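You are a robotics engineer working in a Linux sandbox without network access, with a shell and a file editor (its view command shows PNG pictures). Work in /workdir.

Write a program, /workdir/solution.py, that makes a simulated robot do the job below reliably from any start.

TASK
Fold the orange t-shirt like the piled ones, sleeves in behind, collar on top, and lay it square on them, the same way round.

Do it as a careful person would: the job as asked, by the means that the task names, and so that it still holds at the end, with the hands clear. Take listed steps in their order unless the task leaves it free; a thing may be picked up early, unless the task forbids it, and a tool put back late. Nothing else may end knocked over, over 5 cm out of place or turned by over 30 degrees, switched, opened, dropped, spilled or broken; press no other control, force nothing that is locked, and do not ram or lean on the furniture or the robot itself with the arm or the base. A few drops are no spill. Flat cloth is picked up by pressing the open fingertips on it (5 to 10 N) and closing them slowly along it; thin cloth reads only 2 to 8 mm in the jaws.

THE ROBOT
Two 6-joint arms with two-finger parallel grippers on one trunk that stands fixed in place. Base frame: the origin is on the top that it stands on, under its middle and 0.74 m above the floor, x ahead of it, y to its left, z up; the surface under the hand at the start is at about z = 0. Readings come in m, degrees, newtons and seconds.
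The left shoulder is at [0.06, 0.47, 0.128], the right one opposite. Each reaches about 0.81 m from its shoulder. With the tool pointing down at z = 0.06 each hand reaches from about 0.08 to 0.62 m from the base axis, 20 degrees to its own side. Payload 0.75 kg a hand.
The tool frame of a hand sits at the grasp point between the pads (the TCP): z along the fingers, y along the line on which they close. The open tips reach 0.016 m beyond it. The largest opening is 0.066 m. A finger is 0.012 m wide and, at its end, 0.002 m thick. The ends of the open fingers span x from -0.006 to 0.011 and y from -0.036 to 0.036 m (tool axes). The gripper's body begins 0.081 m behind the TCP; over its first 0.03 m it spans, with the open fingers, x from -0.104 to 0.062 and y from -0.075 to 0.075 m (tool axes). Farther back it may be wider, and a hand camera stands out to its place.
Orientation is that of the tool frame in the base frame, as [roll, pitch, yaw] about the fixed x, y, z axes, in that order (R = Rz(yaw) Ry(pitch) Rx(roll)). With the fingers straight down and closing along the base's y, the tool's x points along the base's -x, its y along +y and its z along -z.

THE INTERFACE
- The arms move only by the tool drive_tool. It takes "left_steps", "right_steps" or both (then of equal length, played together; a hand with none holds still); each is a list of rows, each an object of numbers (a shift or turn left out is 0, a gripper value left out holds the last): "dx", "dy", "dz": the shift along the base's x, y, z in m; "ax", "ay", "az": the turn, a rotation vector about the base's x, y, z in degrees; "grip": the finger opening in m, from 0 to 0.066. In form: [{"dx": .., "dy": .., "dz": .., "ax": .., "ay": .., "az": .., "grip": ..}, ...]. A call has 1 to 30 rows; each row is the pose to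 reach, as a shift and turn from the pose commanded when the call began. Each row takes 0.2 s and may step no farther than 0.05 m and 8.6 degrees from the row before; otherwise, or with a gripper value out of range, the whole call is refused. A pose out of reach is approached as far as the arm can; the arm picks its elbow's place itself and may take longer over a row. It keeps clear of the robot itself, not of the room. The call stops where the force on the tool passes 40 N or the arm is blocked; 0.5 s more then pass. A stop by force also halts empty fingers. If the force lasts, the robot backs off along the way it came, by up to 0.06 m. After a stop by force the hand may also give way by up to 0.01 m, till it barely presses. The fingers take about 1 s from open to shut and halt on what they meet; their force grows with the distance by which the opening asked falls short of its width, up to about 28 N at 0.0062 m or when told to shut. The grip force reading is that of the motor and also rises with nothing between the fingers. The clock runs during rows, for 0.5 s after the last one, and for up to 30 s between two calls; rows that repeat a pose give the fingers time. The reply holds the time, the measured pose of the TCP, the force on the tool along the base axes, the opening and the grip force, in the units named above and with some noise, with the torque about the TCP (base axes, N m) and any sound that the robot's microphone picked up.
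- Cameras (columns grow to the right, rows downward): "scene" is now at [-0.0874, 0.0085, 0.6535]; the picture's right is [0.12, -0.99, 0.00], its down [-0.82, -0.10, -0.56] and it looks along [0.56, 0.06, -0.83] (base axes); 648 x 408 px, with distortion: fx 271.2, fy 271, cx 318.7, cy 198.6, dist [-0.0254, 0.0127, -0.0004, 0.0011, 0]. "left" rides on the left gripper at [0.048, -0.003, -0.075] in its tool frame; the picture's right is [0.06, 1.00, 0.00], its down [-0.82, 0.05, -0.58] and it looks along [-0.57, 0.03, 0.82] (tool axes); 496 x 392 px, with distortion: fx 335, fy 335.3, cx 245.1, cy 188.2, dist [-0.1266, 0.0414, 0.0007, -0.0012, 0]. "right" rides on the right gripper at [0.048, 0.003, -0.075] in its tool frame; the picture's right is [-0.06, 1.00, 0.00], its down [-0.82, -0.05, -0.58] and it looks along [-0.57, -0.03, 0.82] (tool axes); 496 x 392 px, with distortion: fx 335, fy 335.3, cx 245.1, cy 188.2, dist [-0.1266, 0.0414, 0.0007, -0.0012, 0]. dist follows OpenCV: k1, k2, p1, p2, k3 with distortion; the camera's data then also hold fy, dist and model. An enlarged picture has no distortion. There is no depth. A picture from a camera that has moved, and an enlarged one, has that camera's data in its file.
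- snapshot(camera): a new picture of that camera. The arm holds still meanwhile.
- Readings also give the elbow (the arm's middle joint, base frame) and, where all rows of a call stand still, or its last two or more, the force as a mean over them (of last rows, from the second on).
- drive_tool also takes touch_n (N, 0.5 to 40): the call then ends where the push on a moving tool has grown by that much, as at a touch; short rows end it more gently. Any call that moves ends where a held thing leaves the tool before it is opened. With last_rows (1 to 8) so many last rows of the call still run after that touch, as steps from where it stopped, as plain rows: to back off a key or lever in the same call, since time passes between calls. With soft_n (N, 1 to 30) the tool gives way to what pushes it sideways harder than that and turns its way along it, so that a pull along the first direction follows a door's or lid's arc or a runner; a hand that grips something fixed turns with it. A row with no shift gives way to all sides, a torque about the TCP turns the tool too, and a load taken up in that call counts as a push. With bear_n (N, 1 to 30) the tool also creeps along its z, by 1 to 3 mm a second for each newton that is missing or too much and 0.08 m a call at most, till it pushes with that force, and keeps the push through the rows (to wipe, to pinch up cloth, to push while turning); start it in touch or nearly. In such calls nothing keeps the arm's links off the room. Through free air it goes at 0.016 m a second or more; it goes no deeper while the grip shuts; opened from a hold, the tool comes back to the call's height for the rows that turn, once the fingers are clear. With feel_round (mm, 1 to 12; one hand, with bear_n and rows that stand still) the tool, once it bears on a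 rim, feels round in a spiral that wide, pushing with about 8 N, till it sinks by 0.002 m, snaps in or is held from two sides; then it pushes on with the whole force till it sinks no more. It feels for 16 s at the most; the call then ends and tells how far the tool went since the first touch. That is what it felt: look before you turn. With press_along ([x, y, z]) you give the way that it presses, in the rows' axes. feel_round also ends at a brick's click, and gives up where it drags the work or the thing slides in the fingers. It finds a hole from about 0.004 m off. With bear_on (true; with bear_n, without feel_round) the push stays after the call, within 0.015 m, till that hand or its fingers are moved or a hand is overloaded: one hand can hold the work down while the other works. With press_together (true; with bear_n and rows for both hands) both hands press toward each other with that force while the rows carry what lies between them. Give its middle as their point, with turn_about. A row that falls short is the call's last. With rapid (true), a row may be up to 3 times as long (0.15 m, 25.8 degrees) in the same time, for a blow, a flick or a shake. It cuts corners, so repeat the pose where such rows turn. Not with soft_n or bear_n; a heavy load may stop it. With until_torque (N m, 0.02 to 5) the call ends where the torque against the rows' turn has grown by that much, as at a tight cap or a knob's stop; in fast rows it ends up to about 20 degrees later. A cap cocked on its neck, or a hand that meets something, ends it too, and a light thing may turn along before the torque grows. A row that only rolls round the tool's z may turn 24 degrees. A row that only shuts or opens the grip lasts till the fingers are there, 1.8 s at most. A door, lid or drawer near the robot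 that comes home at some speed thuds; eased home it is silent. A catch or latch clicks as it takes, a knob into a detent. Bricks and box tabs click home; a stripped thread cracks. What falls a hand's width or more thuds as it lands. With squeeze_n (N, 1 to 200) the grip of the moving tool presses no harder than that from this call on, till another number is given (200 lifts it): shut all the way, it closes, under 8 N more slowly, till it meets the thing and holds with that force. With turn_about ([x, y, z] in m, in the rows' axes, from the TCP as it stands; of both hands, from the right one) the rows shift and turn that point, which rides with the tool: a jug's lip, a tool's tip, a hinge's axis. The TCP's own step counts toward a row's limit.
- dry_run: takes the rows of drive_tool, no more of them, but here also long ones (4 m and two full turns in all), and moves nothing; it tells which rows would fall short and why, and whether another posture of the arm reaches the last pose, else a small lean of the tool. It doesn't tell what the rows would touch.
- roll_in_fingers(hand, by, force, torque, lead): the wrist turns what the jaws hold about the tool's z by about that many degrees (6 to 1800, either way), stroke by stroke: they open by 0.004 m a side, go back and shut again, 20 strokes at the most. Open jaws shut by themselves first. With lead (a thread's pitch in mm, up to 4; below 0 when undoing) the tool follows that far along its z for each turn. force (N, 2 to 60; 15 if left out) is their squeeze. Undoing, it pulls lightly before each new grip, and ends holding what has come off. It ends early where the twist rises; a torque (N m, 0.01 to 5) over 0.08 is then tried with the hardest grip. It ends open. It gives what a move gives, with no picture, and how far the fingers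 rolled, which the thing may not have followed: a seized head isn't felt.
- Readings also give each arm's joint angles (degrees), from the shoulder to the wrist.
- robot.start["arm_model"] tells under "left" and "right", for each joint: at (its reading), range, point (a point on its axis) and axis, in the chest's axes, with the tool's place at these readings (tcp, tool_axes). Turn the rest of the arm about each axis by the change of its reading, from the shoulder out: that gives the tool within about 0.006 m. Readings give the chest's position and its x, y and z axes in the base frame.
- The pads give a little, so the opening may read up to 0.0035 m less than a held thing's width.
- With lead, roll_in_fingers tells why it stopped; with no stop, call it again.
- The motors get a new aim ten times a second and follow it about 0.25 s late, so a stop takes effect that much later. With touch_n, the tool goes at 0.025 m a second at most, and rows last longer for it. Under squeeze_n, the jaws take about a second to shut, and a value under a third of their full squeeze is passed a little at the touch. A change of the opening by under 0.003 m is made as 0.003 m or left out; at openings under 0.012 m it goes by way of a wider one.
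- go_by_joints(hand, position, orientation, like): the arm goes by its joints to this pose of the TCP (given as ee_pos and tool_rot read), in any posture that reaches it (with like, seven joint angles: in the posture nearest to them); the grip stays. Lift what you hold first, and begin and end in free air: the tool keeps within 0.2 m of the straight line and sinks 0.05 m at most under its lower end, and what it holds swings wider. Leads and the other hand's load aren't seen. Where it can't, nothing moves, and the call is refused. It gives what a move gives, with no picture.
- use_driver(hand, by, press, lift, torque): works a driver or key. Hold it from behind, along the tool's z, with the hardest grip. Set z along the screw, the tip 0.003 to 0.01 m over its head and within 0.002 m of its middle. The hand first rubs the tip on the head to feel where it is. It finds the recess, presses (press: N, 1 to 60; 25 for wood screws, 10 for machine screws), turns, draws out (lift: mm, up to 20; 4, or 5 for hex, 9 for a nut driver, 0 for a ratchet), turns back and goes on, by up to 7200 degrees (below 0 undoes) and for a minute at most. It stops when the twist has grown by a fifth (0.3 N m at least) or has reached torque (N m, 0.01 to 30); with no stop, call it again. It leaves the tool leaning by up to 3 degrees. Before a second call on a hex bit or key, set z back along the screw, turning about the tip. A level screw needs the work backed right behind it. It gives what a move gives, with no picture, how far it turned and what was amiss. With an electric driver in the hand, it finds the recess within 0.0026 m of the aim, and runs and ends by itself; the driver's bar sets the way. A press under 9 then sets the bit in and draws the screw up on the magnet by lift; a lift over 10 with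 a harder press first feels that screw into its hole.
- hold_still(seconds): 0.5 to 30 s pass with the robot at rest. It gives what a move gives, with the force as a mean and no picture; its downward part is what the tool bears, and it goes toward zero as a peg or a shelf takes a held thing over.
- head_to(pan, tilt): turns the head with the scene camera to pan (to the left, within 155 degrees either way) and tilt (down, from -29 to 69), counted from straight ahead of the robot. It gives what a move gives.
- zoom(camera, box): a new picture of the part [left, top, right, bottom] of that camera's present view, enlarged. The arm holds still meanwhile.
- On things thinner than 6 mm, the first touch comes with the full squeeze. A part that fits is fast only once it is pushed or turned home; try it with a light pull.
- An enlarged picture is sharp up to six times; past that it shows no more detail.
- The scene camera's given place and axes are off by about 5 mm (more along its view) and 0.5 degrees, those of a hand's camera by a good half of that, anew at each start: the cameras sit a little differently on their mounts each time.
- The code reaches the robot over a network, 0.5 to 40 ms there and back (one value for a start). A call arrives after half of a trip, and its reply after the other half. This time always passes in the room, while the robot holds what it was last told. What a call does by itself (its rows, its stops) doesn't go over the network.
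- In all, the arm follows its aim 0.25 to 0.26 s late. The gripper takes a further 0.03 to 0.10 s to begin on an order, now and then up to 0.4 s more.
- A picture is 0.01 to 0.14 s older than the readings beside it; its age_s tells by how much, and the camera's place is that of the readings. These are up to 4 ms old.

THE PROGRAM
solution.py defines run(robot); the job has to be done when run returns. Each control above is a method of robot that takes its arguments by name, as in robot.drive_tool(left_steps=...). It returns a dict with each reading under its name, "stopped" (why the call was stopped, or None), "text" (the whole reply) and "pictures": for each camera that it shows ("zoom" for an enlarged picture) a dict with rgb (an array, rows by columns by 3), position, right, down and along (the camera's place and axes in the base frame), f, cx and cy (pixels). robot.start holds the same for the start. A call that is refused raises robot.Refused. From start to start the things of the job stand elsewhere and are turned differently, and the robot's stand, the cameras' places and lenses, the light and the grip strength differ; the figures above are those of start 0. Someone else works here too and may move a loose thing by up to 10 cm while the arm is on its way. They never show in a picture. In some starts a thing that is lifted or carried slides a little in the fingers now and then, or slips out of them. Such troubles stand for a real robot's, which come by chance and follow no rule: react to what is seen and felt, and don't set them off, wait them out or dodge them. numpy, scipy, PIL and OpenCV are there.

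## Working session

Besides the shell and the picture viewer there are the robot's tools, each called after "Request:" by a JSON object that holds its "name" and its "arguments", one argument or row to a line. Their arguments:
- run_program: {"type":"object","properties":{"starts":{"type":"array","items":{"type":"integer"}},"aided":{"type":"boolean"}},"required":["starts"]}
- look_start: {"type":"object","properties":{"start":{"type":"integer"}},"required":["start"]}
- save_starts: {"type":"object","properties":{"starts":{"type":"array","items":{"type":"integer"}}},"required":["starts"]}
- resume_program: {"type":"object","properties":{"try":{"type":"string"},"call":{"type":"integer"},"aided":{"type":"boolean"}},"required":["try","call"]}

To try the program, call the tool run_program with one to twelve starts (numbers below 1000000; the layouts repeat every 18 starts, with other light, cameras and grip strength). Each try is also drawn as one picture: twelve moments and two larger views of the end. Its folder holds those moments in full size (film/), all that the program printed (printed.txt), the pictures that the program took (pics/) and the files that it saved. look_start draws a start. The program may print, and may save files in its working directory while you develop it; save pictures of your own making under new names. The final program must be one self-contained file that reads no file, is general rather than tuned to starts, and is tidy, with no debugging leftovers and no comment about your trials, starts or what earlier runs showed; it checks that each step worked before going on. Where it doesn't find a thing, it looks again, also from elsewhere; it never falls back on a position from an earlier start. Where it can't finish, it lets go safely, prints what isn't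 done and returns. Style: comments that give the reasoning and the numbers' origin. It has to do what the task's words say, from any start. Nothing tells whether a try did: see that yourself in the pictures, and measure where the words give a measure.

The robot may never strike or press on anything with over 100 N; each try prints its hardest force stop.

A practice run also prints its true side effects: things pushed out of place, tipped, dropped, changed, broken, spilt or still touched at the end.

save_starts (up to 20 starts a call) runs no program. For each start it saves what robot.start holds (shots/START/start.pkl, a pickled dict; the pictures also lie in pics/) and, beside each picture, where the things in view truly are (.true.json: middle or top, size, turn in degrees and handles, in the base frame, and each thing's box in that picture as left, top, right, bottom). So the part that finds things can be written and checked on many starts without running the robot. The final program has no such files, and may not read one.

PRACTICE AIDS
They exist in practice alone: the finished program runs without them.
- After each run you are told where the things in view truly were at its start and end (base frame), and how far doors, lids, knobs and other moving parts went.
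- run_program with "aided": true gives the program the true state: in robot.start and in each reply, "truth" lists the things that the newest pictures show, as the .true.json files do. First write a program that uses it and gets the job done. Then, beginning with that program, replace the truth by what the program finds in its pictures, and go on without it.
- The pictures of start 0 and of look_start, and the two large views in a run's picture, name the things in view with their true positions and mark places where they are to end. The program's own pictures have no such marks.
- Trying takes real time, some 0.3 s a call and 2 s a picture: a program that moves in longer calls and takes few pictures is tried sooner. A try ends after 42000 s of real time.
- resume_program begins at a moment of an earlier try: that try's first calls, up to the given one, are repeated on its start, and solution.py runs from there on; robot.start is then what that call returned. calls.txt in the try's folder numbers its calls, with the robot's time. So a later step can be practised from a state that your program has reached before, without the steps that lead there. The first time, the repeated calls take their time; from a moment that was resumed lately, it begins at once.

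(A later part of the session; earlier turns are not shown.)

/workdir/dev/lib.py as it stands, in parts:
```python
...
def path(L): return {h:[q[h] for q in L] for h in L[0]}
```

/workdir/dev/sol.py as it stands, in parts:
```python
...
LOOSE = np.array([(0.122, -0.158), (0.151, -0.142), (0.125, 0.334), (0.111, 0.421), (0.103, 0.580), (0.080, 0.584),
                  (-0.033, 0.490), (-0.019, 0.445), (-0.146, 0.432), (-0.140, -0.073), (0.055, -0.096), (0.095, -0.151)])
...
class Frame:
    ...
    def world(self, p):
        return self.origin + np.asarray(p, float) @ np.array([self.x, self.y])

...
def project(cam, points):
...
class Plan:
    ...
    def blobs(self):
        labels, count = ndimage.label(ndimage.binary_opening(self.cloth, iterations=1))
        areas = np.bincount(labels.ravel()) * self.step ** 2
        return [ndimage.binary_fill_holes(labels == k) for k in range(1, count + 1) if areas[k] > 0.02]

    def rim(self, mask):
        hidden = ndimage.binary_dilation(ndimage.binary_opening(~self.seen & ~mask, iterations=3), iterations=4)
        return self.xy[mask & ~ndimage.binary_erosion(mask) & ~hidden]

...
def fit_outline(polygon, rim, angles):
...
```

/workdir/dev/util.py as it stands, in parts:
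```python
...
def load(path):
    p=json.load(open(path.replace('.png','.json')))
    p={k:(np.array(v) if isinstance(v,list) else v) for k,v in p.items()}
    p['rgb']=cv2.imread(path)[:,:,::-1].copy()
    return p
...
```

```bash
cd /workdir; cat dev/rig.py dev/mock.py dev/t2.py dev/sheet.py dev/grid.py dev/tops.py dev/after.py dev/util.py; ls runs/007_start1 runs/007_start1/pics | head -80
```

```text
import sys,os,time,traceback,numpy as np
sys.path.insert(0,'/workdir/dev')
def log(*a):
    with open('log.txt','a') as f: print(*a,file=f)
def start_no(): return int(os.getcwd().split('start')[-1].split('_')[0])
class Spy:
    """logs every call"""
    def __init__(s,r): s._r=r; s.start=r.start; s.Refused=r.Refused; s.t0=time.time(); s.n=0; s.truth={}
    def __getattr__(s,name):
        f=getattr(s._r,name)
        def g(**k):
            r=f(**k); s.n+=1
            for t in r.get('truth',[]): s.truth.setdefault(t['name'],t)
            who=[fr.name for fr in traceback.extract_stack()[-6:-1] if fr.name not in('drive','follow','still','run','<dictcomp>','<module>','picture')][-2:]
            if name=='drive_tool':
                hs=[h for h in('left','right') if h+'_steps' in k]
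                log(f"{s.n:3d} {'.'.join(who):22s} t={r['t']} ({time.time()-s.t0:.0f}s)",' | '.join(f"{h[0].upper()} {np.round(np.array(r[h+'_ee_pos'])*1000).astype(int)} Fz {r[h+'_wrist_force'][2]} w {r[h+'_width']*1000:.1f}/{r[h+'_gripper_force']:.0f}" for h in hs),r['stopped'] or '')
                extra=[l for l in r['text'].split('\n') if l and not l.startswith(('t:','left_','right_','chest','head','stopped')) and 'joints allow' not in l]
                if extra: log('      >',' '.join(extra)[:260])
            elif name in('snapshot','zoom'): log(f"{s.n:3d}   [{k['camera'] if name=='snapshot' else 'zoom'}]")
            return r
        return g
import sys,pickle,numpy as np,cv2
sys.path.insert(0,'/workdir/dev')
from scipy.spatial.transform import Rotation as Rot
def ik(sh,p,R):
    w=p-R.apply([0,0,0.2])-sh; az=np.arctan2(w[1],w[0]); r=np.hypot(w[0],w[1]); d=np.linalg.norm(w); a,b=0.306,0.30
    if d>a+b-0.005: return 'far %.3f'%d
    el=np.degrees(np.pi-np.arccos((a*a+b*b-d*d)/(2*a*b))); up=np.arctan2(w[2],r)+np.arccos((a*a+d*d-b*b)/(2*a*d))
    j2=90-np.degrees(up)-10   # from vertical, approx offset
    fa=up-np.radians(el); f=np.array([np.cos(az)*np.cos(fa),np.sin(az)*np.cos(fa),np.sin(fa)]); z=R.apply([0,0,1])
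    j6=np.degrees(np.arccos(np.clip(f@z,-1,1)))
    side=np.array([-np.sin(az),np.cos(az),0]); n=np.cross(f,z); n/=np.linalg.norm(n)+1e-9
    j5=np.degrees(np.arctan2(np.cross(side,n)@f,side@n)); y=R.apply([0,1,0]); j7=np.degrees(np.arctan2(np.cross(n,y)@z,n@y))
    out=[]
    if j6>120: out.append('pitch %.0f'%j6)
    if j6<15: out.append('wrist straight %.0f'%j6)
    if abs(j7)>160: out.append('roll %.0f'%j7)
    if abs(j5)>120: out.append('j5 %.0f'%j5)
    if j2<-70 or el>165: out.append('j2 %.0f el %.0f'%(j2,el))
    return ' '.join(out)
class Mock:
    class Refused(Exception): pass
    def __init__(s,n=8):
        s.start=pickle.load(open(f'/workdir/shots/{n}/start.pkl','rb')); s.t=0; s.polys=[]
        s.p={h:np.array(s.start[h+'_ee_pos']) for h in('left','right')}; s.R={h:Rot.from_euler('xyz',s.start[h+'_tool_rot'],degrees=True) for h in s.p}
        s.w=dict.fromkeys(s.p,0.066); s.f=dict.fromkeys(s.p,0); s.head=(0,50)
    def reply(s):
        r=dict(stopped=None,text='',t=round(s.t,1))
        for h in s.p: r.update({h+'_ee_pos':s.p[h].copy(),h+'_tool_rot':s.R[h].as_euler('xyz',degrees=True),h+'_width':s.w[h],h+'_gripper_force':0,h+'_wrist_force':[0,0,s.f[h]]})
        return r
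    def head_to(s,pan,tilt): s.head=(pan,tilt); s.t+=1; return s.reply()
    def hold_still(s,seconds): s.t+=seconds; return s.reply()
    def drive_tool(s,**k):
        for h in s.p:
            rows=k.get(h+'_steps')
            if not rows: continue
            assert len(rows)<=30; p0,R0=s.p[h],s.R[h]; bad=[]
            for r in rows:
                p=p0+[r.get(a,0) for a in('dx','dy','dz')]; R=Rot.from_rotvec([r.get(a,0) for a in('ax','ay','az')],degrees=True)*R0
                assert np.linalg.norm(p-s.p[h])<=0.05 and np.degrees((R*s.R[h].inv()).magnitude())<=8.6
                s.p[h],s.R[h]=p,R
                if 'grip' in r: assert 0<=r['grip']<=0.066; s.w[h]=max(r['grip'],0.0025)
                e=ik(np.array([0.06,0.47 if h=='left' else -0.47,0.128]),p,R)
                if e: bad.append(f'{p.round(2)} {e}')
            if bad: print('   !!',h,len(bad),bad[0],'...',bad[-1])
            s.f[h]=k.get('bear_n',0); n=len(rows)
        s.t+=0.5+0.2*n; return s.reply()
    def snapshot(s,camera):
        c=dict(s.start['pictures'][camera])
        if camera=='scene':
            R=Rot.from_euler('ZY',s.head,degrees=True); c.update(along=R.apply([1,0,0]),right=R.apply([0,-1,0]),down=R.apply([0,0,-1]))
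        else:
            R=s.R[camera]; c.update(position=s.p[camera]+R.apply([0.048,0,-0.075]),right=R.apply([0,1,0]),down=R.apply([-0.819,0,-0.574]),along=R.apply([-0.574,0,0.819]))
        c.pop('dist'); H,W=c['rgb'].shape[:2]; u,v=np.meshgrid(np.arange(W),np.arange(H))
        d=c['along']+((u-c['cx'])/c['f'])[...,None]*c['right']+((v-c['cy'])/c['fy'])[...,None]*c['down']
        im=np.full((H,W,3),200,np.uint8)
        for poly,z in s.polys:
            m=np.zeros((2400,2400),np.uint8); cv2.fillPoly(m,[((np.array(poly)+1.2)*1000).astype(np.int32)],1)
            t=(z-c['position'][2])/np.minimum(d[...,2],-1e-3); q=np.clip(((c['position']+t[...,None]*d)[...,:2]+1.2)*1000,0,2399).astype(int)
            im[m[q[...,1],q[...,0]]>0]=(200,100,52)
        c['rgb']=im; r=s.reply(); r['pictures']={camera:c}; return r
def strip(w0,w1,L):
    "x across, y to the collar (0 at the tips)"
    return np.array([(-w0,-L),(w1,-L),(w1,-0.036),(0.093,-0.017),(0.077,0),(0.04,-0.022),(-0.04,-0.022),(-0.077,0),(-0.093,-0.017),(-w0,-0.036)])
import sys; sys.path.insert(0,'/workdir/dev')
import mock,sol,rig; from sol import *
rig.log=print
for tr in 'AB':
    P.update(transfer=tr,lift=0.2)
    m=mock.Mock(); job=Job(rig.Spy(m) if tr=='A' else m); job.pile=Frame((0.45,-0.65),10)
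    m.polys=[(Frame((0.44,-0.22),5).world(LOOSE),0.006)]
    old=job.slide
    def slide(now,goal,spots): old(now,goal,spots); m.polys=[(goal.world(LOOSE),0.006)]
    job.slide=slide
    job.park(); job.first_side()
    m.polys=[(Frame((0.35,0.367),0).world(mock.strip(0.143,0.21,0.69)),0.006)]; job.second_side()
    m.polys=[(Frame((0.37,0),-20).world(mock.strip(0.143,0.143,0.69)+[0,0.367]),0.006)]; job.halve()
    m.polys=[(Frame((0.52,-0.03),-90).world(mock.strip(0.143,0.143,0.365)),0.006)]; job.transfer()
import sys,glob,cv2,numpy as np
# sheet.py run [cols] [width] [filters...]
run=glob.glob(f'/workdir/runs/{sys.argv[1]}')[0]; cols=int(sys.argv[2]); w=int(sys.argv[3]); fl=sys.argv[4:]
fs=sorted(glob.glob(run+'/pics/*.png'))
def ok(f):
    b=f.split('/')[-1]; n=int(b.split('_')[0])
    if not fl: return n>0
    for a in fl:
        if '-' in a:
            lo,hi=a.split('-')
            if int(lo)<=n<=int(hi): return True
        elif a.isdigit():
            if n==int(a): return True
        elif a in b: return True
    return False
fs=[f for f in fs if ok(f)]
h=int(w*0.66); ims=[]
for f in fs:
    im=cv2.imread(f); s=min(w/im.shape[1],h/im.shape[0]); im=cv2.resize(im,None,fx=s,fy=s,interpolation=cv2.INTER_AREA)[:h,:w]
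    im=cv2.copyMakeBorder(im,0,h-im.shape[0],0,w-im.shape[1],0); cv2.putText(im,f.split('/')[-1][:-4],(3,14),0,0.5,(255,0,0),2); ims.append(im)
while len(ims)%cols: ims.append(np.zeros_like(ims[0]))
cv2.imwrite('/workdir/view/s.png',np.vstack([np.hstack(ims[i:i+cols]) for i in range(0,len(ims),cols)]))
import sys,glob,cv2,numpy as np,re
# grid.py runno width filter idx,idx,... [starts]: one row per start, chosen pictures (python indices among those matching filter)
no,w,fl=sys.argv[1],int(sys.argv[2]),sys.argv[3].split(','); idx=[int(i) for i in sys.argv[4].split(',')] if sys.argv[4]!='all' else None
runs=sorted(glob.glob(f'/workdir/runs/{no}_*'),key=lambda r:int(re.findall(r'start(\d+)',r)[0]))
if len(sys.argv)>5: runs=[r for r in runs if re.findall(r'start(\d+)',r)[0] in sys.argv[5].split(',')]
h=int(w*0.64); rows=[]
for r in runs:
    fs=[f for f in sorted(glob.glob(r+'/pics/*.png')) if any(a in f.split('/')[-1] for a in fl) and not f.split('/')[-1].startswith('000')]
    if idx: fs=[fs[i] if -len(fs)<=i<len(fs) else None for i in idx]
    ims=[]
    for f in fs:
        if f is None: ims.append(np.zeros((h,w,3),np.uint8)); continue
        im=cv2.imread(f); s=min(w/im.shape[1],h/im.shape[0]); im=cv2.resize(im,None,fx=s,fy=s,interpolation=cv2.INTER_AREA)[:h,:w]
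        im=cv2.copyMakeBorder(im,0,h-im.shape[0],0,w-im.shape[1],0); cv2.putText(im,re.findall(r'start(\d+)',r)[0]+':'+f.split('/')[-1][:3],(3,14),0,0.5,(255,0,0),2); ims.append(im)
    if ims: rows.append(np.hstack(ims))
W=max(r.shape[1] for r in rows)
cv2.imwrite('/workdir/view/g.png',np.vstack([cv2.copyMakeBorder(r,0,0,0,W-r.shape[1],0) for r in rows]))
import sys,glob,re
sys.path.insert(0,'/workdir/dev')
from util import *
# tops.py runno filter idx,idx starts cols res x0 x1 y0 y1 z
no,fl=sys.argv[1],sys.argv[2].split(','); idx=[int(i) for i in sys.argv[3].split(',')]
runs=sorted(glob.glob(f'/workdir/runs/{no}_*'),key=lambda r:int(re.findall(r'start(\d+)',r)[0]))
if sys.argv[4]!='all': runs=[r for r in runs if re.findall(r'start(\d+)',r)[0] in sys.argv[4].split(',')]
cols=int(sys.argv[5]); res,x0,x1,y0,y1,z=map(float,sys.argv[6:12]); ims=[]
for r in runs:
    fs=[f for f in sorted(glob.glob(r+'/pics/*.png')) if any(a in f.split('/')[-1] for a in fl) and not f.split('/')[-1].startswith('000')]
    for i in idx:
        if not -len(fs)<=i<len(fs): continue
        im=top(load(fs[i]),z,(x0,x1),(y0,y1),res); cv2.putText(im,re.findall(r'start(\d+)',r)[0]+':'+fs[i].split('/')[-1][:3],(30,34),0,0.6,(255,0,0),2); ims.append(im)
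while len(ims)%cols: ims.append(np.zeros_like(ims[0]))
cv2.imwrite('/workdir/view/t.png',np.vstack([np.hstack(ims[i:i+cols]) for i in range(0,len(ims),cols)]))
import sys,glob,re
sys.path.insert(0,'/workdir/dev')
from util import *
# after.py runno starts|all cols res x0 x1 y0 y1 [which]: top views of the scene pictures that a Shape line follows
no=sys.argv[1]; runs=sorted(glob.glob(f'/workdir/runs/{no}_*'),key=lambda r:int(re.findall(r'start(\d+)',r)[0]))
if sys.argv[2]!='all': runs=[r for r in runs if re.findall(r'start(\d+)',r)[0] in sys.argv[2].split(',')]
cols=int(sys.argv[3]); res,x0,x1,y0,y1=map(float,sys.argv[4:9]); ims=[]
which=[int(i) for i in sys.argv[9].split(',')] if len(sys.argv)>9 else None
for r in runs:
    L=open(r+'/log.txt').read().split('\n'); fs=[f for f in sorted(glob.glob(r+'/pics/*_scene.png')) if not f.split('/')[-1].startswith('000')]
    k=-2 if no=='007' else -1; sel=[]
    for i,l in enumerate(L):
        if '[scene]' in l:
            k+=1
            if any(x.startswith(('Shape','SEE')) for x in L[i+1:i+2]): sel.append(fs[k])
    if which: sel=[sel[i] for i in which if -len(sel)<=i<len(sel)]
    for f in sel:
        im=top(load(f),0.006,(x0,x1),(y0,y1),res); cv2.putText(im,re.findall(r'start(\d+)',r)[0]+':'+f.split('/')[-1][:3],(30,34),0,0.6,(255,0,0),2); ims.append(im)
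while len(ims)%cols: ims.append(np.zeros_like(ims[0]))
cv2.imwrite('/workdir/view/t.png',np.vstack([np.hstack(ims[i:i+cols]) for i in range(0,len(ims),cols)]))
import cv2,numpy as np,json,pickle
def load(path):
    p=json.load(open(path.replace('.png','.json')))
    p={k:(np.array(v) if isinstance(v,list) else v) for k,v in p.items()}
    p['rgb']=cv2.imread(path)[:,:,::-1].copy()
    return p
def project(p,P):
    d=np.asarray(P,float)-p['position']
    z=d@p['along']; z=np.where(z>1e-3,z,np.nan)
    x=d@p['right']/z; y=d@p['down']/z
    if 'dist' in p:
        k1,k2,p1,p2,k3=p['dist']; r=x*x+y*y; s=1+k1*r+k2*r*r+k3*r**3
        x,y=x*s+2*p1*x*y+p2*(r+2*x*x), y*s+p1*(r+2*y*y)+2*p2*x*y
    return np.stack([p['f']*x+p['cx'],p.get('fy',p['f'])*y+p['cy']],-1)
def top(p,z=0,x=(-0.2,0.9),y=(-1.0,0.8),res=0.0015,grid=True):
    xs=np.arange(x[1],x[0],-res); ys=np.arange(y[1],y[0],-res)
    X,Y=np.meshgrid(xs,ys,indexing='ij')
    uv=np.nan_to_num(project(p,np.stack([X,Y,np.full_like(X,z)],-1)),nan=-10).astype(np.float32)
    im=cv2.remap(p['rgb'],uv[...,0],uv[...,1],cv2.INTER_CUBIC)[:,:,::-1].copy()
    if grid:
        o=im.copy()
        for gx in np.arange(np.ceil(x[0]*10)/10,x[1],0.1):
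            r=int(round((x[1]-gx)/res)); cv2.line(o,(0,r),(im.shape[1],r),(255,0,0),1); cv2.putText(im,f'{gx:.1f}',(2,r-2),0,0.4,(255,0,0),1); cv2.putText(o,f'{gx:.1f}',(2,r-2),0,0.4,(255,0,0),1)
        for gy in np.arange(np.ceil(y[0]*10)/10,y[1],0.1):
            c=int(round((y[1]-gy)/res)); cv2.line(o,(c,0),(c,im.shape[0]),(255,0,0),1); cv2.putText(im,f'{gy:.1f}',(c+2,12),0,0.4,(255,0,0),1); cv2.putText(o,f'{gy:.1f}',(c+2,12),0,0.4,(255,0,0),1)
        im=cv2.addWeighted(im,0.75,o,0.25,0)
    return im
runs/007_start1:
calls.txt
film
film.png
log.txt
pics
printed.txt
solution.py

runs/007_start1/pics:
000_left.json
000_left.png
000_right.json
000_right.png
000_scene.json
000_scene.png
003_scene.json
003_scene.png
004_zoom.json
004_zoom.png
006_scene.json
006_scene.png
014_scene.json
014_scene.png
020_left.json
020_left.png
023_left.json
023_left.png
032_left.json
032_left.png
035_left.json
035_left.png
042_left.json
042_left.png
045_left.json
045_left.png
054_left.json
054_left.png
056_left.json
056_left.png
063_left.json
063_left.png
066_left.json
066_left.png
069_scene.json
069_scene.png
```

View /workdir/start0/pics/000_scene.png

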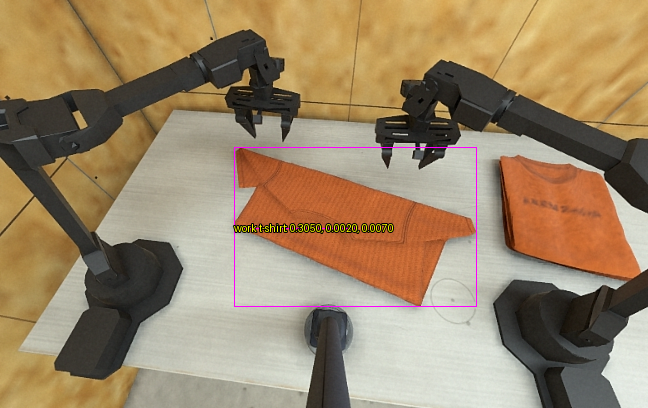

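```bash
cd /workdir; for r in runs/006_*; do echo $r; ls $r/pics | grep -c scene.png; done; cat runs/006_start1/solution.py | head -150
```

```text
runs/006_start1
8
runs/006_start13
8
runs/006_start14
7
runs/006_start3
8
runs/006_start6
7
runs/006_start8
8
import sys; sys.path.insert(0,'/workdir/dev')
from lib import *
def run(robot):
    b=Bot(robot); n=start_no()
    drag,lay={1:('one','P'),3:('two','P'),8:('two','Q'),13:('one','Q'),14:('pinch','F'),6:('two','Q2')}[n]
    m,a,T=marks(shirt_truth(robot.start))
    robot.head_to(pan=0,tilt=48)
    goal=np.array([0.30,0.0,0])
    if drag=='pinch':
        p=T((0.35,0.235)); yaw=a-15
        pinch(b,{'left':(p,down(yaw))},w=0.05)
        q=b.pos('left'); b.move('drag',left=[(q+[0,0.02,0.015],None),(q+goal-m['SR']+0.015*Z,None)])
        b.rows(['left'],[dict(grip=0.04)],'open'); hs=['left']
    else:
        pts={'left':T((0.37,0.13))}; da=0
        if drag=='two': pts={'left':T((0.39,0.17)),'right':T((0.27,-0.17))}; da=0-a
        hs=list(pts)
        G=lambda p,f:m['SR']+f*(goal-m['SR'])+Rot.from_euler('z',f*da,degrees=True).apply(p-m['SR'])
        w=0.05 if drag=='one' else 0.02
        b.move('above',**{h:[(pts[h]+0.07*Z,down(a-19))] for h in hs},grip=w,speed=0.24)
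        b.move('near',**{h:[(pts[h]+0.028*Z,down(a-19))] for h in hs})
        b.rows(hs,[{}]*5,'bear',bear_n=3)
        b.move('drag',**{h:[(G(pts[h],f)+b.pos(h)-pts[h],down(a-19+f*da)) for f in (0.5,1)] for h in hs},bear_n=3,speed=0.15)
    b.move('up',left=[(b.pos('left')+0.08*Z,None)]*2,right=[(b.pos('right')+0.08*Z,None),([0.27,-0.3,0.15],down(-20))])
    b.zoom([100,100,470,350]); b.snap()
    t=b.truth; m,a,T=marks(t)
    p=T((0.246,-0.158)); yaw=a
    pinch(b,{'left':(p,pinch_rot('left',p,yaw))},w=0.04,pics=True)
    b.move('lift',left=[(b.pos('left')+0.06*Z,None),(b.pos('left')+[0,0.12,0.15],down(yaw-40))])
    b.snap(); b.zoom([170,100,480,330])
    m2,a2,T2=marks(b.truth)
    p=T2((0.243,-0.272)); yaw=a2-25
    pinch(b,{'right':(p,pinch_rot('right',p,yaw))},w=0.04,top=0.006,pics=True)
    def P(x,z,s=0.297,dz=0.04,dx=0): return {h:(q,lean(h,q,-90,0)) for h,q in zip(H,(np.array([x,s,z]),np.array([x+dx,-s,z+dz])))}
    b.move('spread',**path([{h:(b.pos(h)+0.05*Z,None) for h in H},P(0.33,0.25,0.25),P(0.38,0.38)])); b.snap()
    if lay in 'PF':
        b.move('hang',**path([P(0.48,0.52),P(0.59,0.56,dz=0.02)])); b.snap()
        if lay=='P':
            b.move('lay',**path([P(0.55,0.47),P(0.18,0.12),P(0.125,0.07)])); b.snap()
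            b.move('fold',**path([P(0.16,0.065),P(0.2,0.035,dz=0,dx=0.04)])); b.snap()
        else:
            b.move('lay',**path([P(0.55,0.47),P(0.18,0.12),P(0.13,0.03,dz=0,dx=-0.03)])); b.snap()
    else:
        b.move('hang',**path([P(0.42,0.52),P(0.43,0.59)])); b.snap()
        if lay=='Q':
            b.move('lay',**path([P(0.40,0.54),P(0.19,0.345)])); b.snap()
            b.move('lay',**path([P(0.23,0.29),P(0.5,0.06,dx=0.02,dz=0.02),P(0.535,0.03,dx=0.04,dz=0)])); b.snap()
        else:
            b.move('lay',**path([P(0.12,0.59),P(0.10,0.55),P(0.6,0.06,dx=0.02,dz=0.02),P(0.62,0.03,dx=0.03,dz=0)])); b.snap()
    b.rows(H,[dict(grip=0.03)],'open')
    b.move('up',**path([{h:(b.pos(h)+0.08*Z,None) for h in H},P(0.25,0.3,0.5,dz=0)])); b.snap(); b.zoom([140,100,510,350])
```

View /workdir/runs/007_start0/film.png

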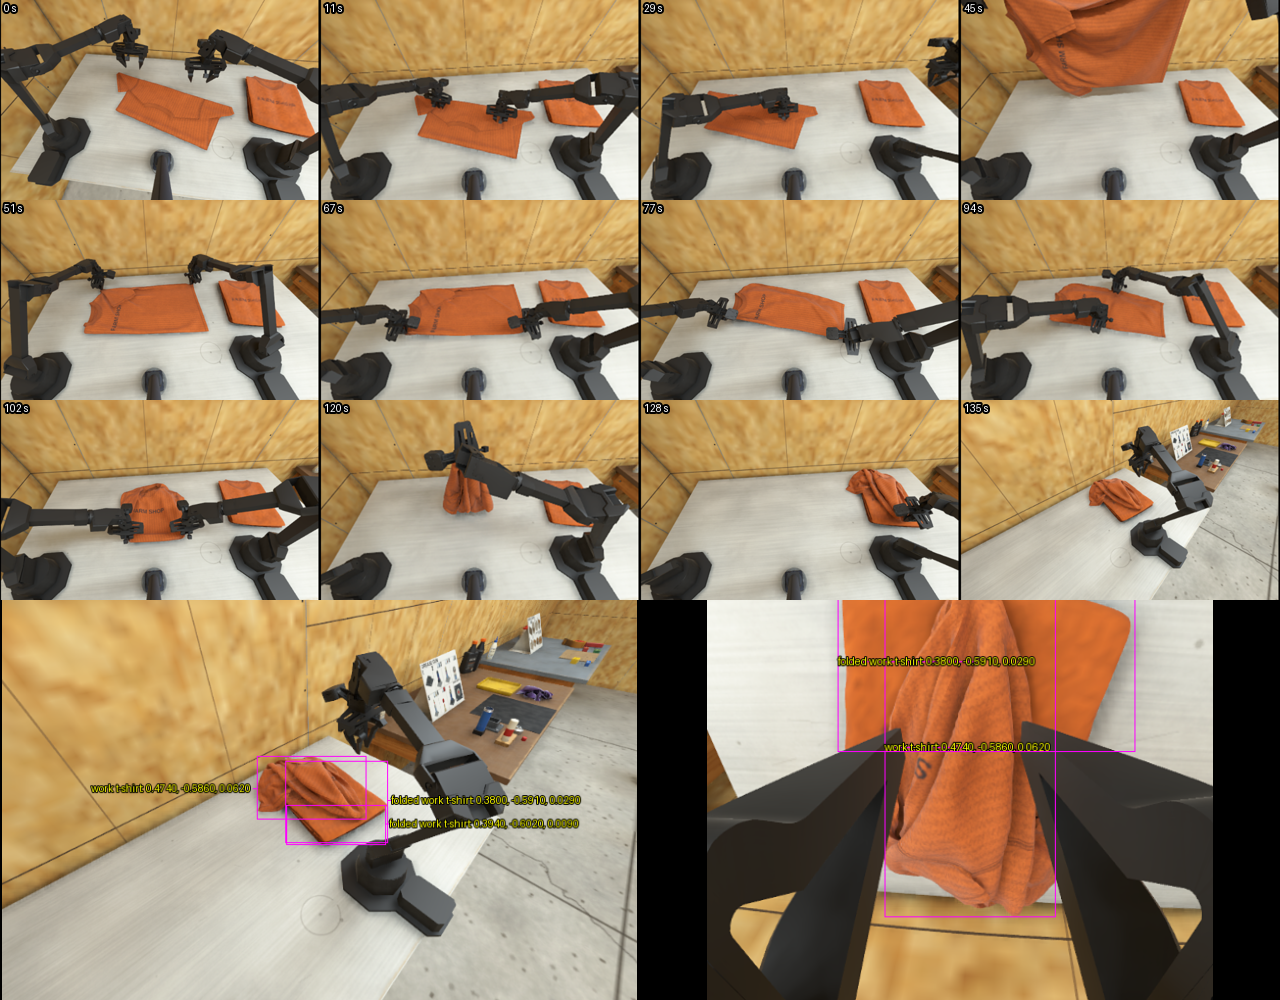

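```bash
cd /workdir; python dev/grid.py 006 420 scene,zoom -6,-5,-4,-3,-1 1,3,14; python dev/tops.py 006 zoom -1 1,3,14 3 0.0016 0.0 0.8 -0.45 0.5 0.006
```

```text
(no output)
```

View /workdir/view/g.png

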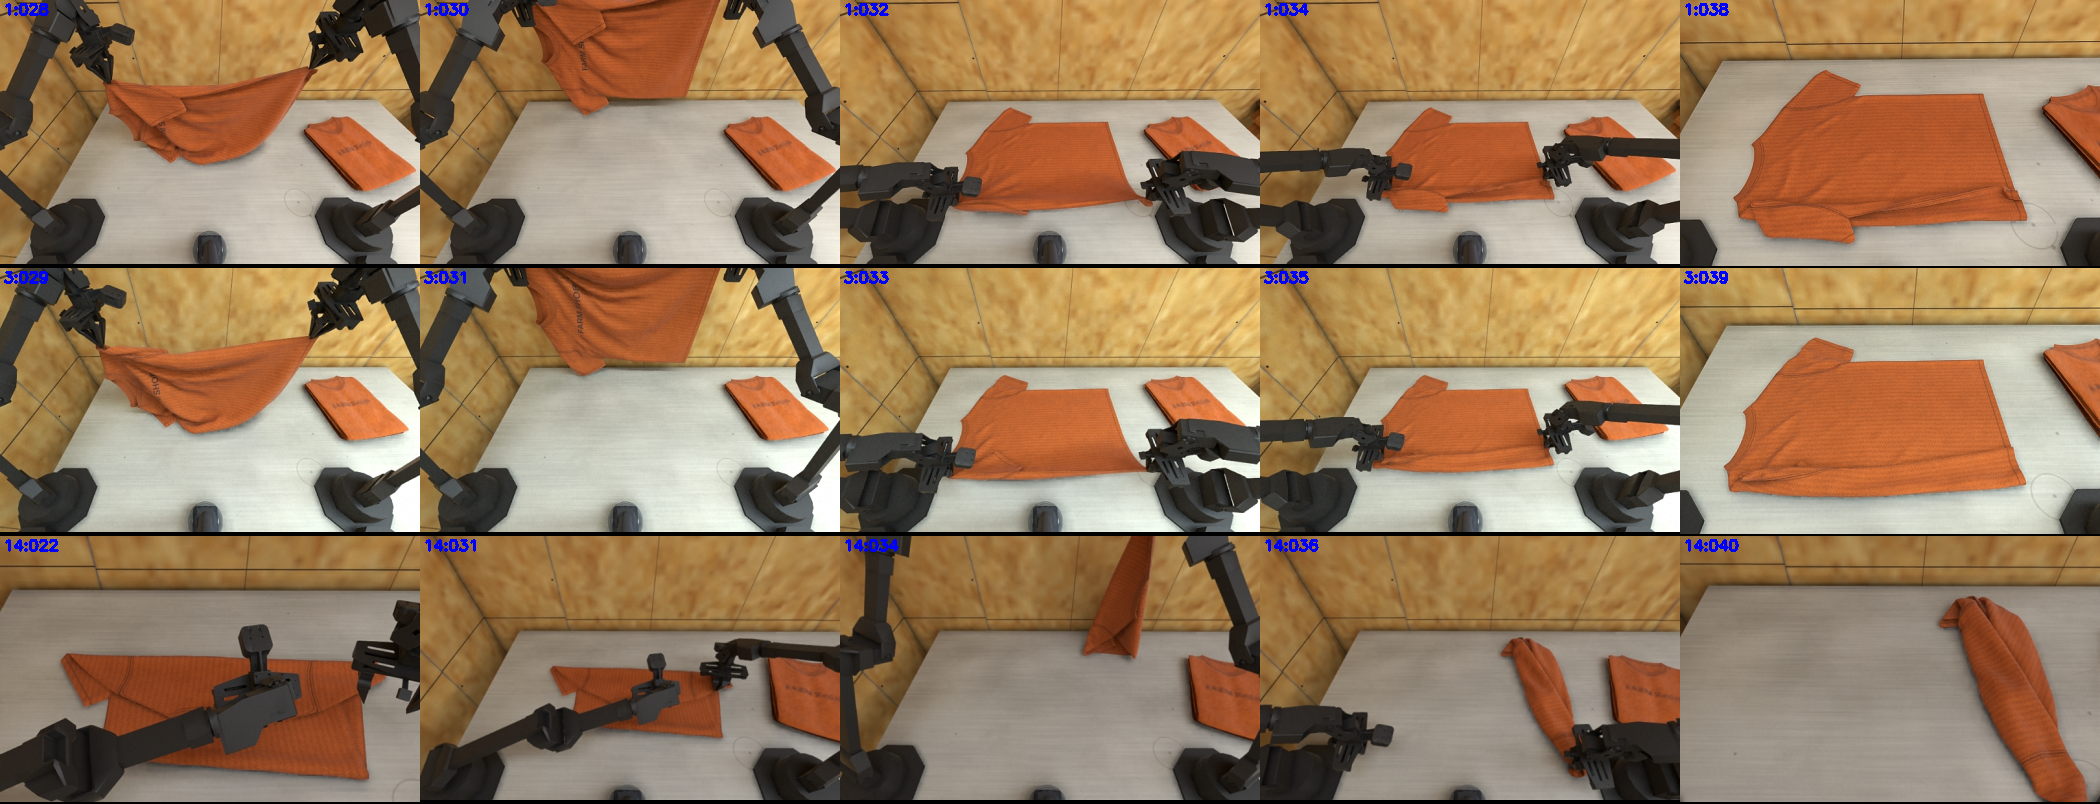

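View /workdir/view/t.png

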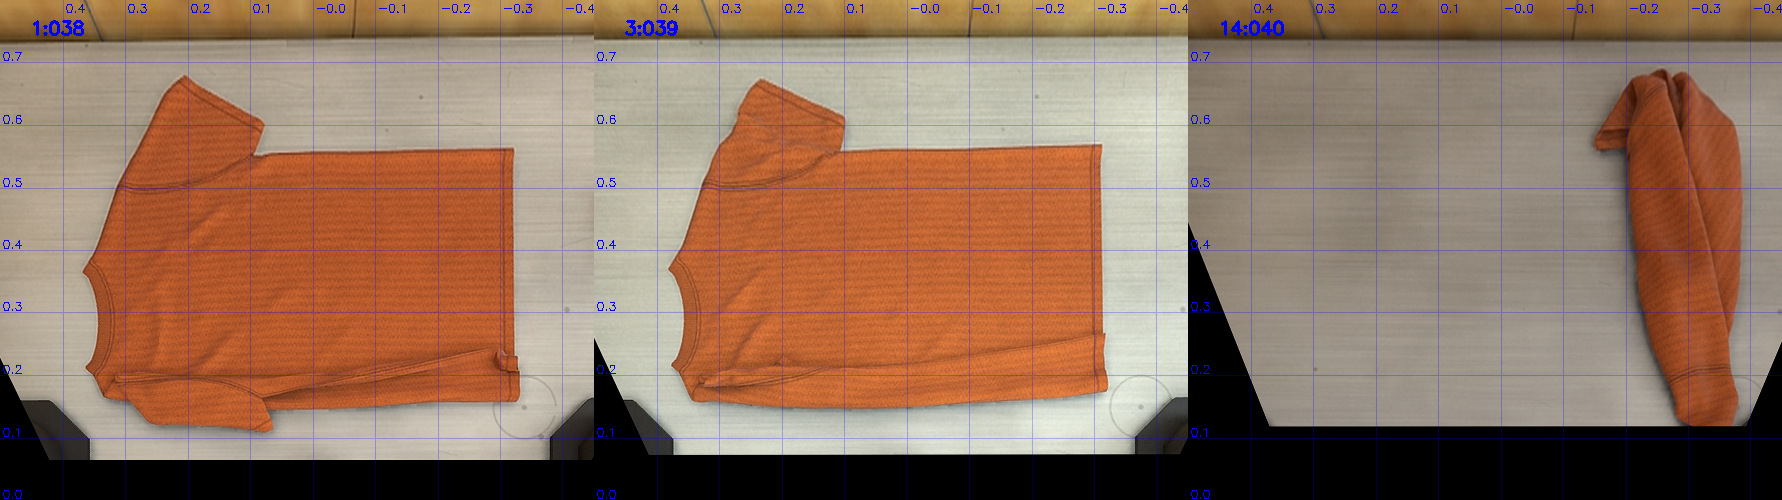

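```bash
cd /workdir; cat > /tmp/lv.py <<'E'
import sys,glob; sys.path.insert(0,'/workdir/dev')
import util,sol,numpy as np,cv2
from sol import *
ims=[]
for f in ['runs/007_start0/pics/014_scene.png','runs/007_start9/pics/014_scene.png']:
    fs=sorted(glob.glob(f.rsplit('/',1)[0]+'/*_scene.png')); f=fs[3]
    c=util.load(f); plan=Plan(c,0.006); m=max([b for b in plan.blobs() if plan.xy[b].mean(0)[1]>-0.3],key=np.sum)
    fr,sh=fit_outline(LOOSE,plan.rim(m),range(-60,61,30)); print(f,fr,sh)
    r=0.0007; xs=np.arange(0.2,-0.2,-r); ys=np.arange(0.3,-0.22,-r); X,Y=np.meshgrid(xs,ys,indexing='ij')
    W=fr.world(np.stack([X,Y],-1)); uv=project(c,np.concatenate([W,np.full(X.shape+(1,),0.006)],-1))
    im=cv2.remap(c['rgb'],uv[...,0],uv[...,1],cv2.INTER_CUBIC)[:,:,::-1].copy()
    g=im.astype(np.float32); g=np.clip(g+2.0*(g-cv2.GaussianBlur(g,(0,0),12)),0,255); im=g.astype(np.uint8)
    for gx in np.arange(-0.15,0.2,0.05):
        for gy in np.arange(-0.2,0.3,0.05):
            p=(int((0.3-gy)/r),int((0.2-gx)/r)); cv2.circle(im,p,2,(255,0,0),-1)
            if abs(gy+0.2)<1e-6: cv2.putText(im,f'{gx:.2f}',(p[0]-30,p[1]-3),0,0.4,(255,0,0),1)
            if abs(gx+0.15)<1e-6: cv2.putText(im,f'{gy:.2f}',(p[0]-15,p[1]+20),0,0.4,(255,0,0),1)
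    ims.append(im)
cv2.imwrite('view/a.png',np.hstack(ims))
E
python /tmp/lv.py; grep -v '^ *>' runs/007_start0/log.txt | head -45 | cut -c1-190
```

```text
runs/007_start0/pics/014_scene.png Frame([0.292 0.016], -18.8) 1.0
runs/007_start9/pics/014_scene.png Frame([0.306 0.012], -16.6) 1.0
{'pinch_n': 3.0, 'pinch_w': 0.032, 'z1': (0.37, 0.38), 'span1': 0.6, 'z2': (0.29, 0.28), 'turn2': -15.0, 'top': 0.36, 'transfer': 'A', 'deep': 0.026}
  1 park                   t=2.8 (6s) L [237 558 300] Fz -2.0 w 66.1/0 | R [ 238 -558  303] Fz -1.3 w 66.1/0 
  3   [scene]
  4   [scene]
{'name': 'folded work t-shirt', 'centre': [0.38, -0.591, 0.029], 'size': [0.286, 0.372, 0.02], 'yaw': -99.0, 'tilt': 0, 'foot_top_z': [0.02, 0.039]}
  6   [scene]
loose Frame([ 0.233 -0.177], -18.9) 1.0
  7 first_side.slide       t=8.8 (29s) L [389 179  72] Fz -0.1 w 19.8/0 | R [ 269 -179   70] Fz -0.3 w 19.4/0 
  8 first_side.slide       t=9.7 (49s) L [395 167  32] Fz 0.9 w 19.8/0 | R [ 277 -164   32] Fz 0.8 w 19.4/0 
  9 slide.bear             t=11.3 (151s) L [395 167  24] Fz 2.4 w 19.8/0 | R [ 277 -164   26] Fz 2.5 w 19.4/0 
 10 first_side.slide       t=13.6 (351s) L [455 358  22] Fz 4.1 w 20.0/0 | R [334  25  24] Fz 4.0 w 19.4/0 
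 11 first_side.park        t=17.4 (423s) L [243 569 297] Fz -0.9 w 19.8/0 | R [ 242 -552  298] Fz -2.1 w 19.4/0 
 12   [scene]
loose Frame([0.292 0.016], -18.8) 1.0
 13 first_side.take_shoulder t=20.8 (434s) L [305  38  67] Fz -0.7 w 31.9/0 
 14 first_side.take_shoulder t=21.7 (441s) L [310  32  34] Fz 1.6 w 31.9/0 
 15 take_shoulder.bear     t=23.5 (497s) L [310  32  24] Fz 4.8 w 31.9/0 
 16   [left]
 17 first_side.take_shoulder t=29.0 (839s) L [310  32  23] Fz 3.9 w 3.2/3 
 18   [left]
  pinch 3.0 0.0032
 19 first_side.carry       t=31.2 (967s) L [313 149 169] Fz 0.1 w 2.0/28 
 20   [scene]
 21 first_side.grasp       t=34.2 (1076s) R [287 -78  55] Fz 0.6 w 43.6/0 
 22   [right]
  aim right 0.0069999999999999715 0.01899999999999996
 23 first_side.grasp       t=35.4 (1119s) R [302 -92  44] Fz 0.3 w 43.6/0 
 24 first_side.grasp       t=36.4 (1151s) R [304 -88  29] Fz 1.7 w 43.6/0 
 25 grasp.bear             t=37.7 (1193s) R [305 -88  20] Fz 4.8 w 43.4/0 
 26   [right]
 27 first_side.grasp       t=39.1 (1244s) R [306 -86  20] Fz 7.8 w 2.3/28 
 28   [right]
 29 first_side.carry       t=44.9 (1453s) L [421 293 592] Fz -3.1 w 2.0/28 | R [ 422 -295  596] Fz 3.5 w 2.2/28 
 30   [scene]
 31 first_side.carry       t=47.3 (1520s) L [185 304 389] Fz 0.6 w 2.0/28 | R [ 183 -305  398] Fz 1.8 w 2.2/28 
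 32   [scene]
 33 first_side.carry       t=51.0 (1646s) L [558 306  24] Fz 0.9 w 2.0/28 | R [ 554 -300   22] Fz 1.5 w 2.2/28 
 34   [scene]
 35 first_side.release     t=52.1 (1686s) L [559 307  24] Fz 0.4 w 34.9/0 | R [ 555 -302   22] Fz -0.3 w 35.3/0 
 36 first_side.release     t=53.1 (1715s) L [561 306  75] Fz -1.1 w 34.9/0 | R [ 558 -302   74] Fz -1.2 w 35.3/0 
 37 first_side.park        t=56.2 (1728s) L [242 562 317] Fz -0.9 w 34.9/0 | R [ 246 -559  317] Fz -2.4 w 35.3/0 
 38   [scene]
Shape Frame([0.398 0.012], -2.0) length 0.678 widths 0.333 0.372 collar->low 0.129 ->high 0.203 notch 0.023 area 0.232
 39 second_side.grasp      t=59.8 (1738s) L [253 356  70] Fz 0.7 w 43.9/0 | R [ 209 -312   66] Fz 1.1 w 44.3/0 
 40   [left]
```

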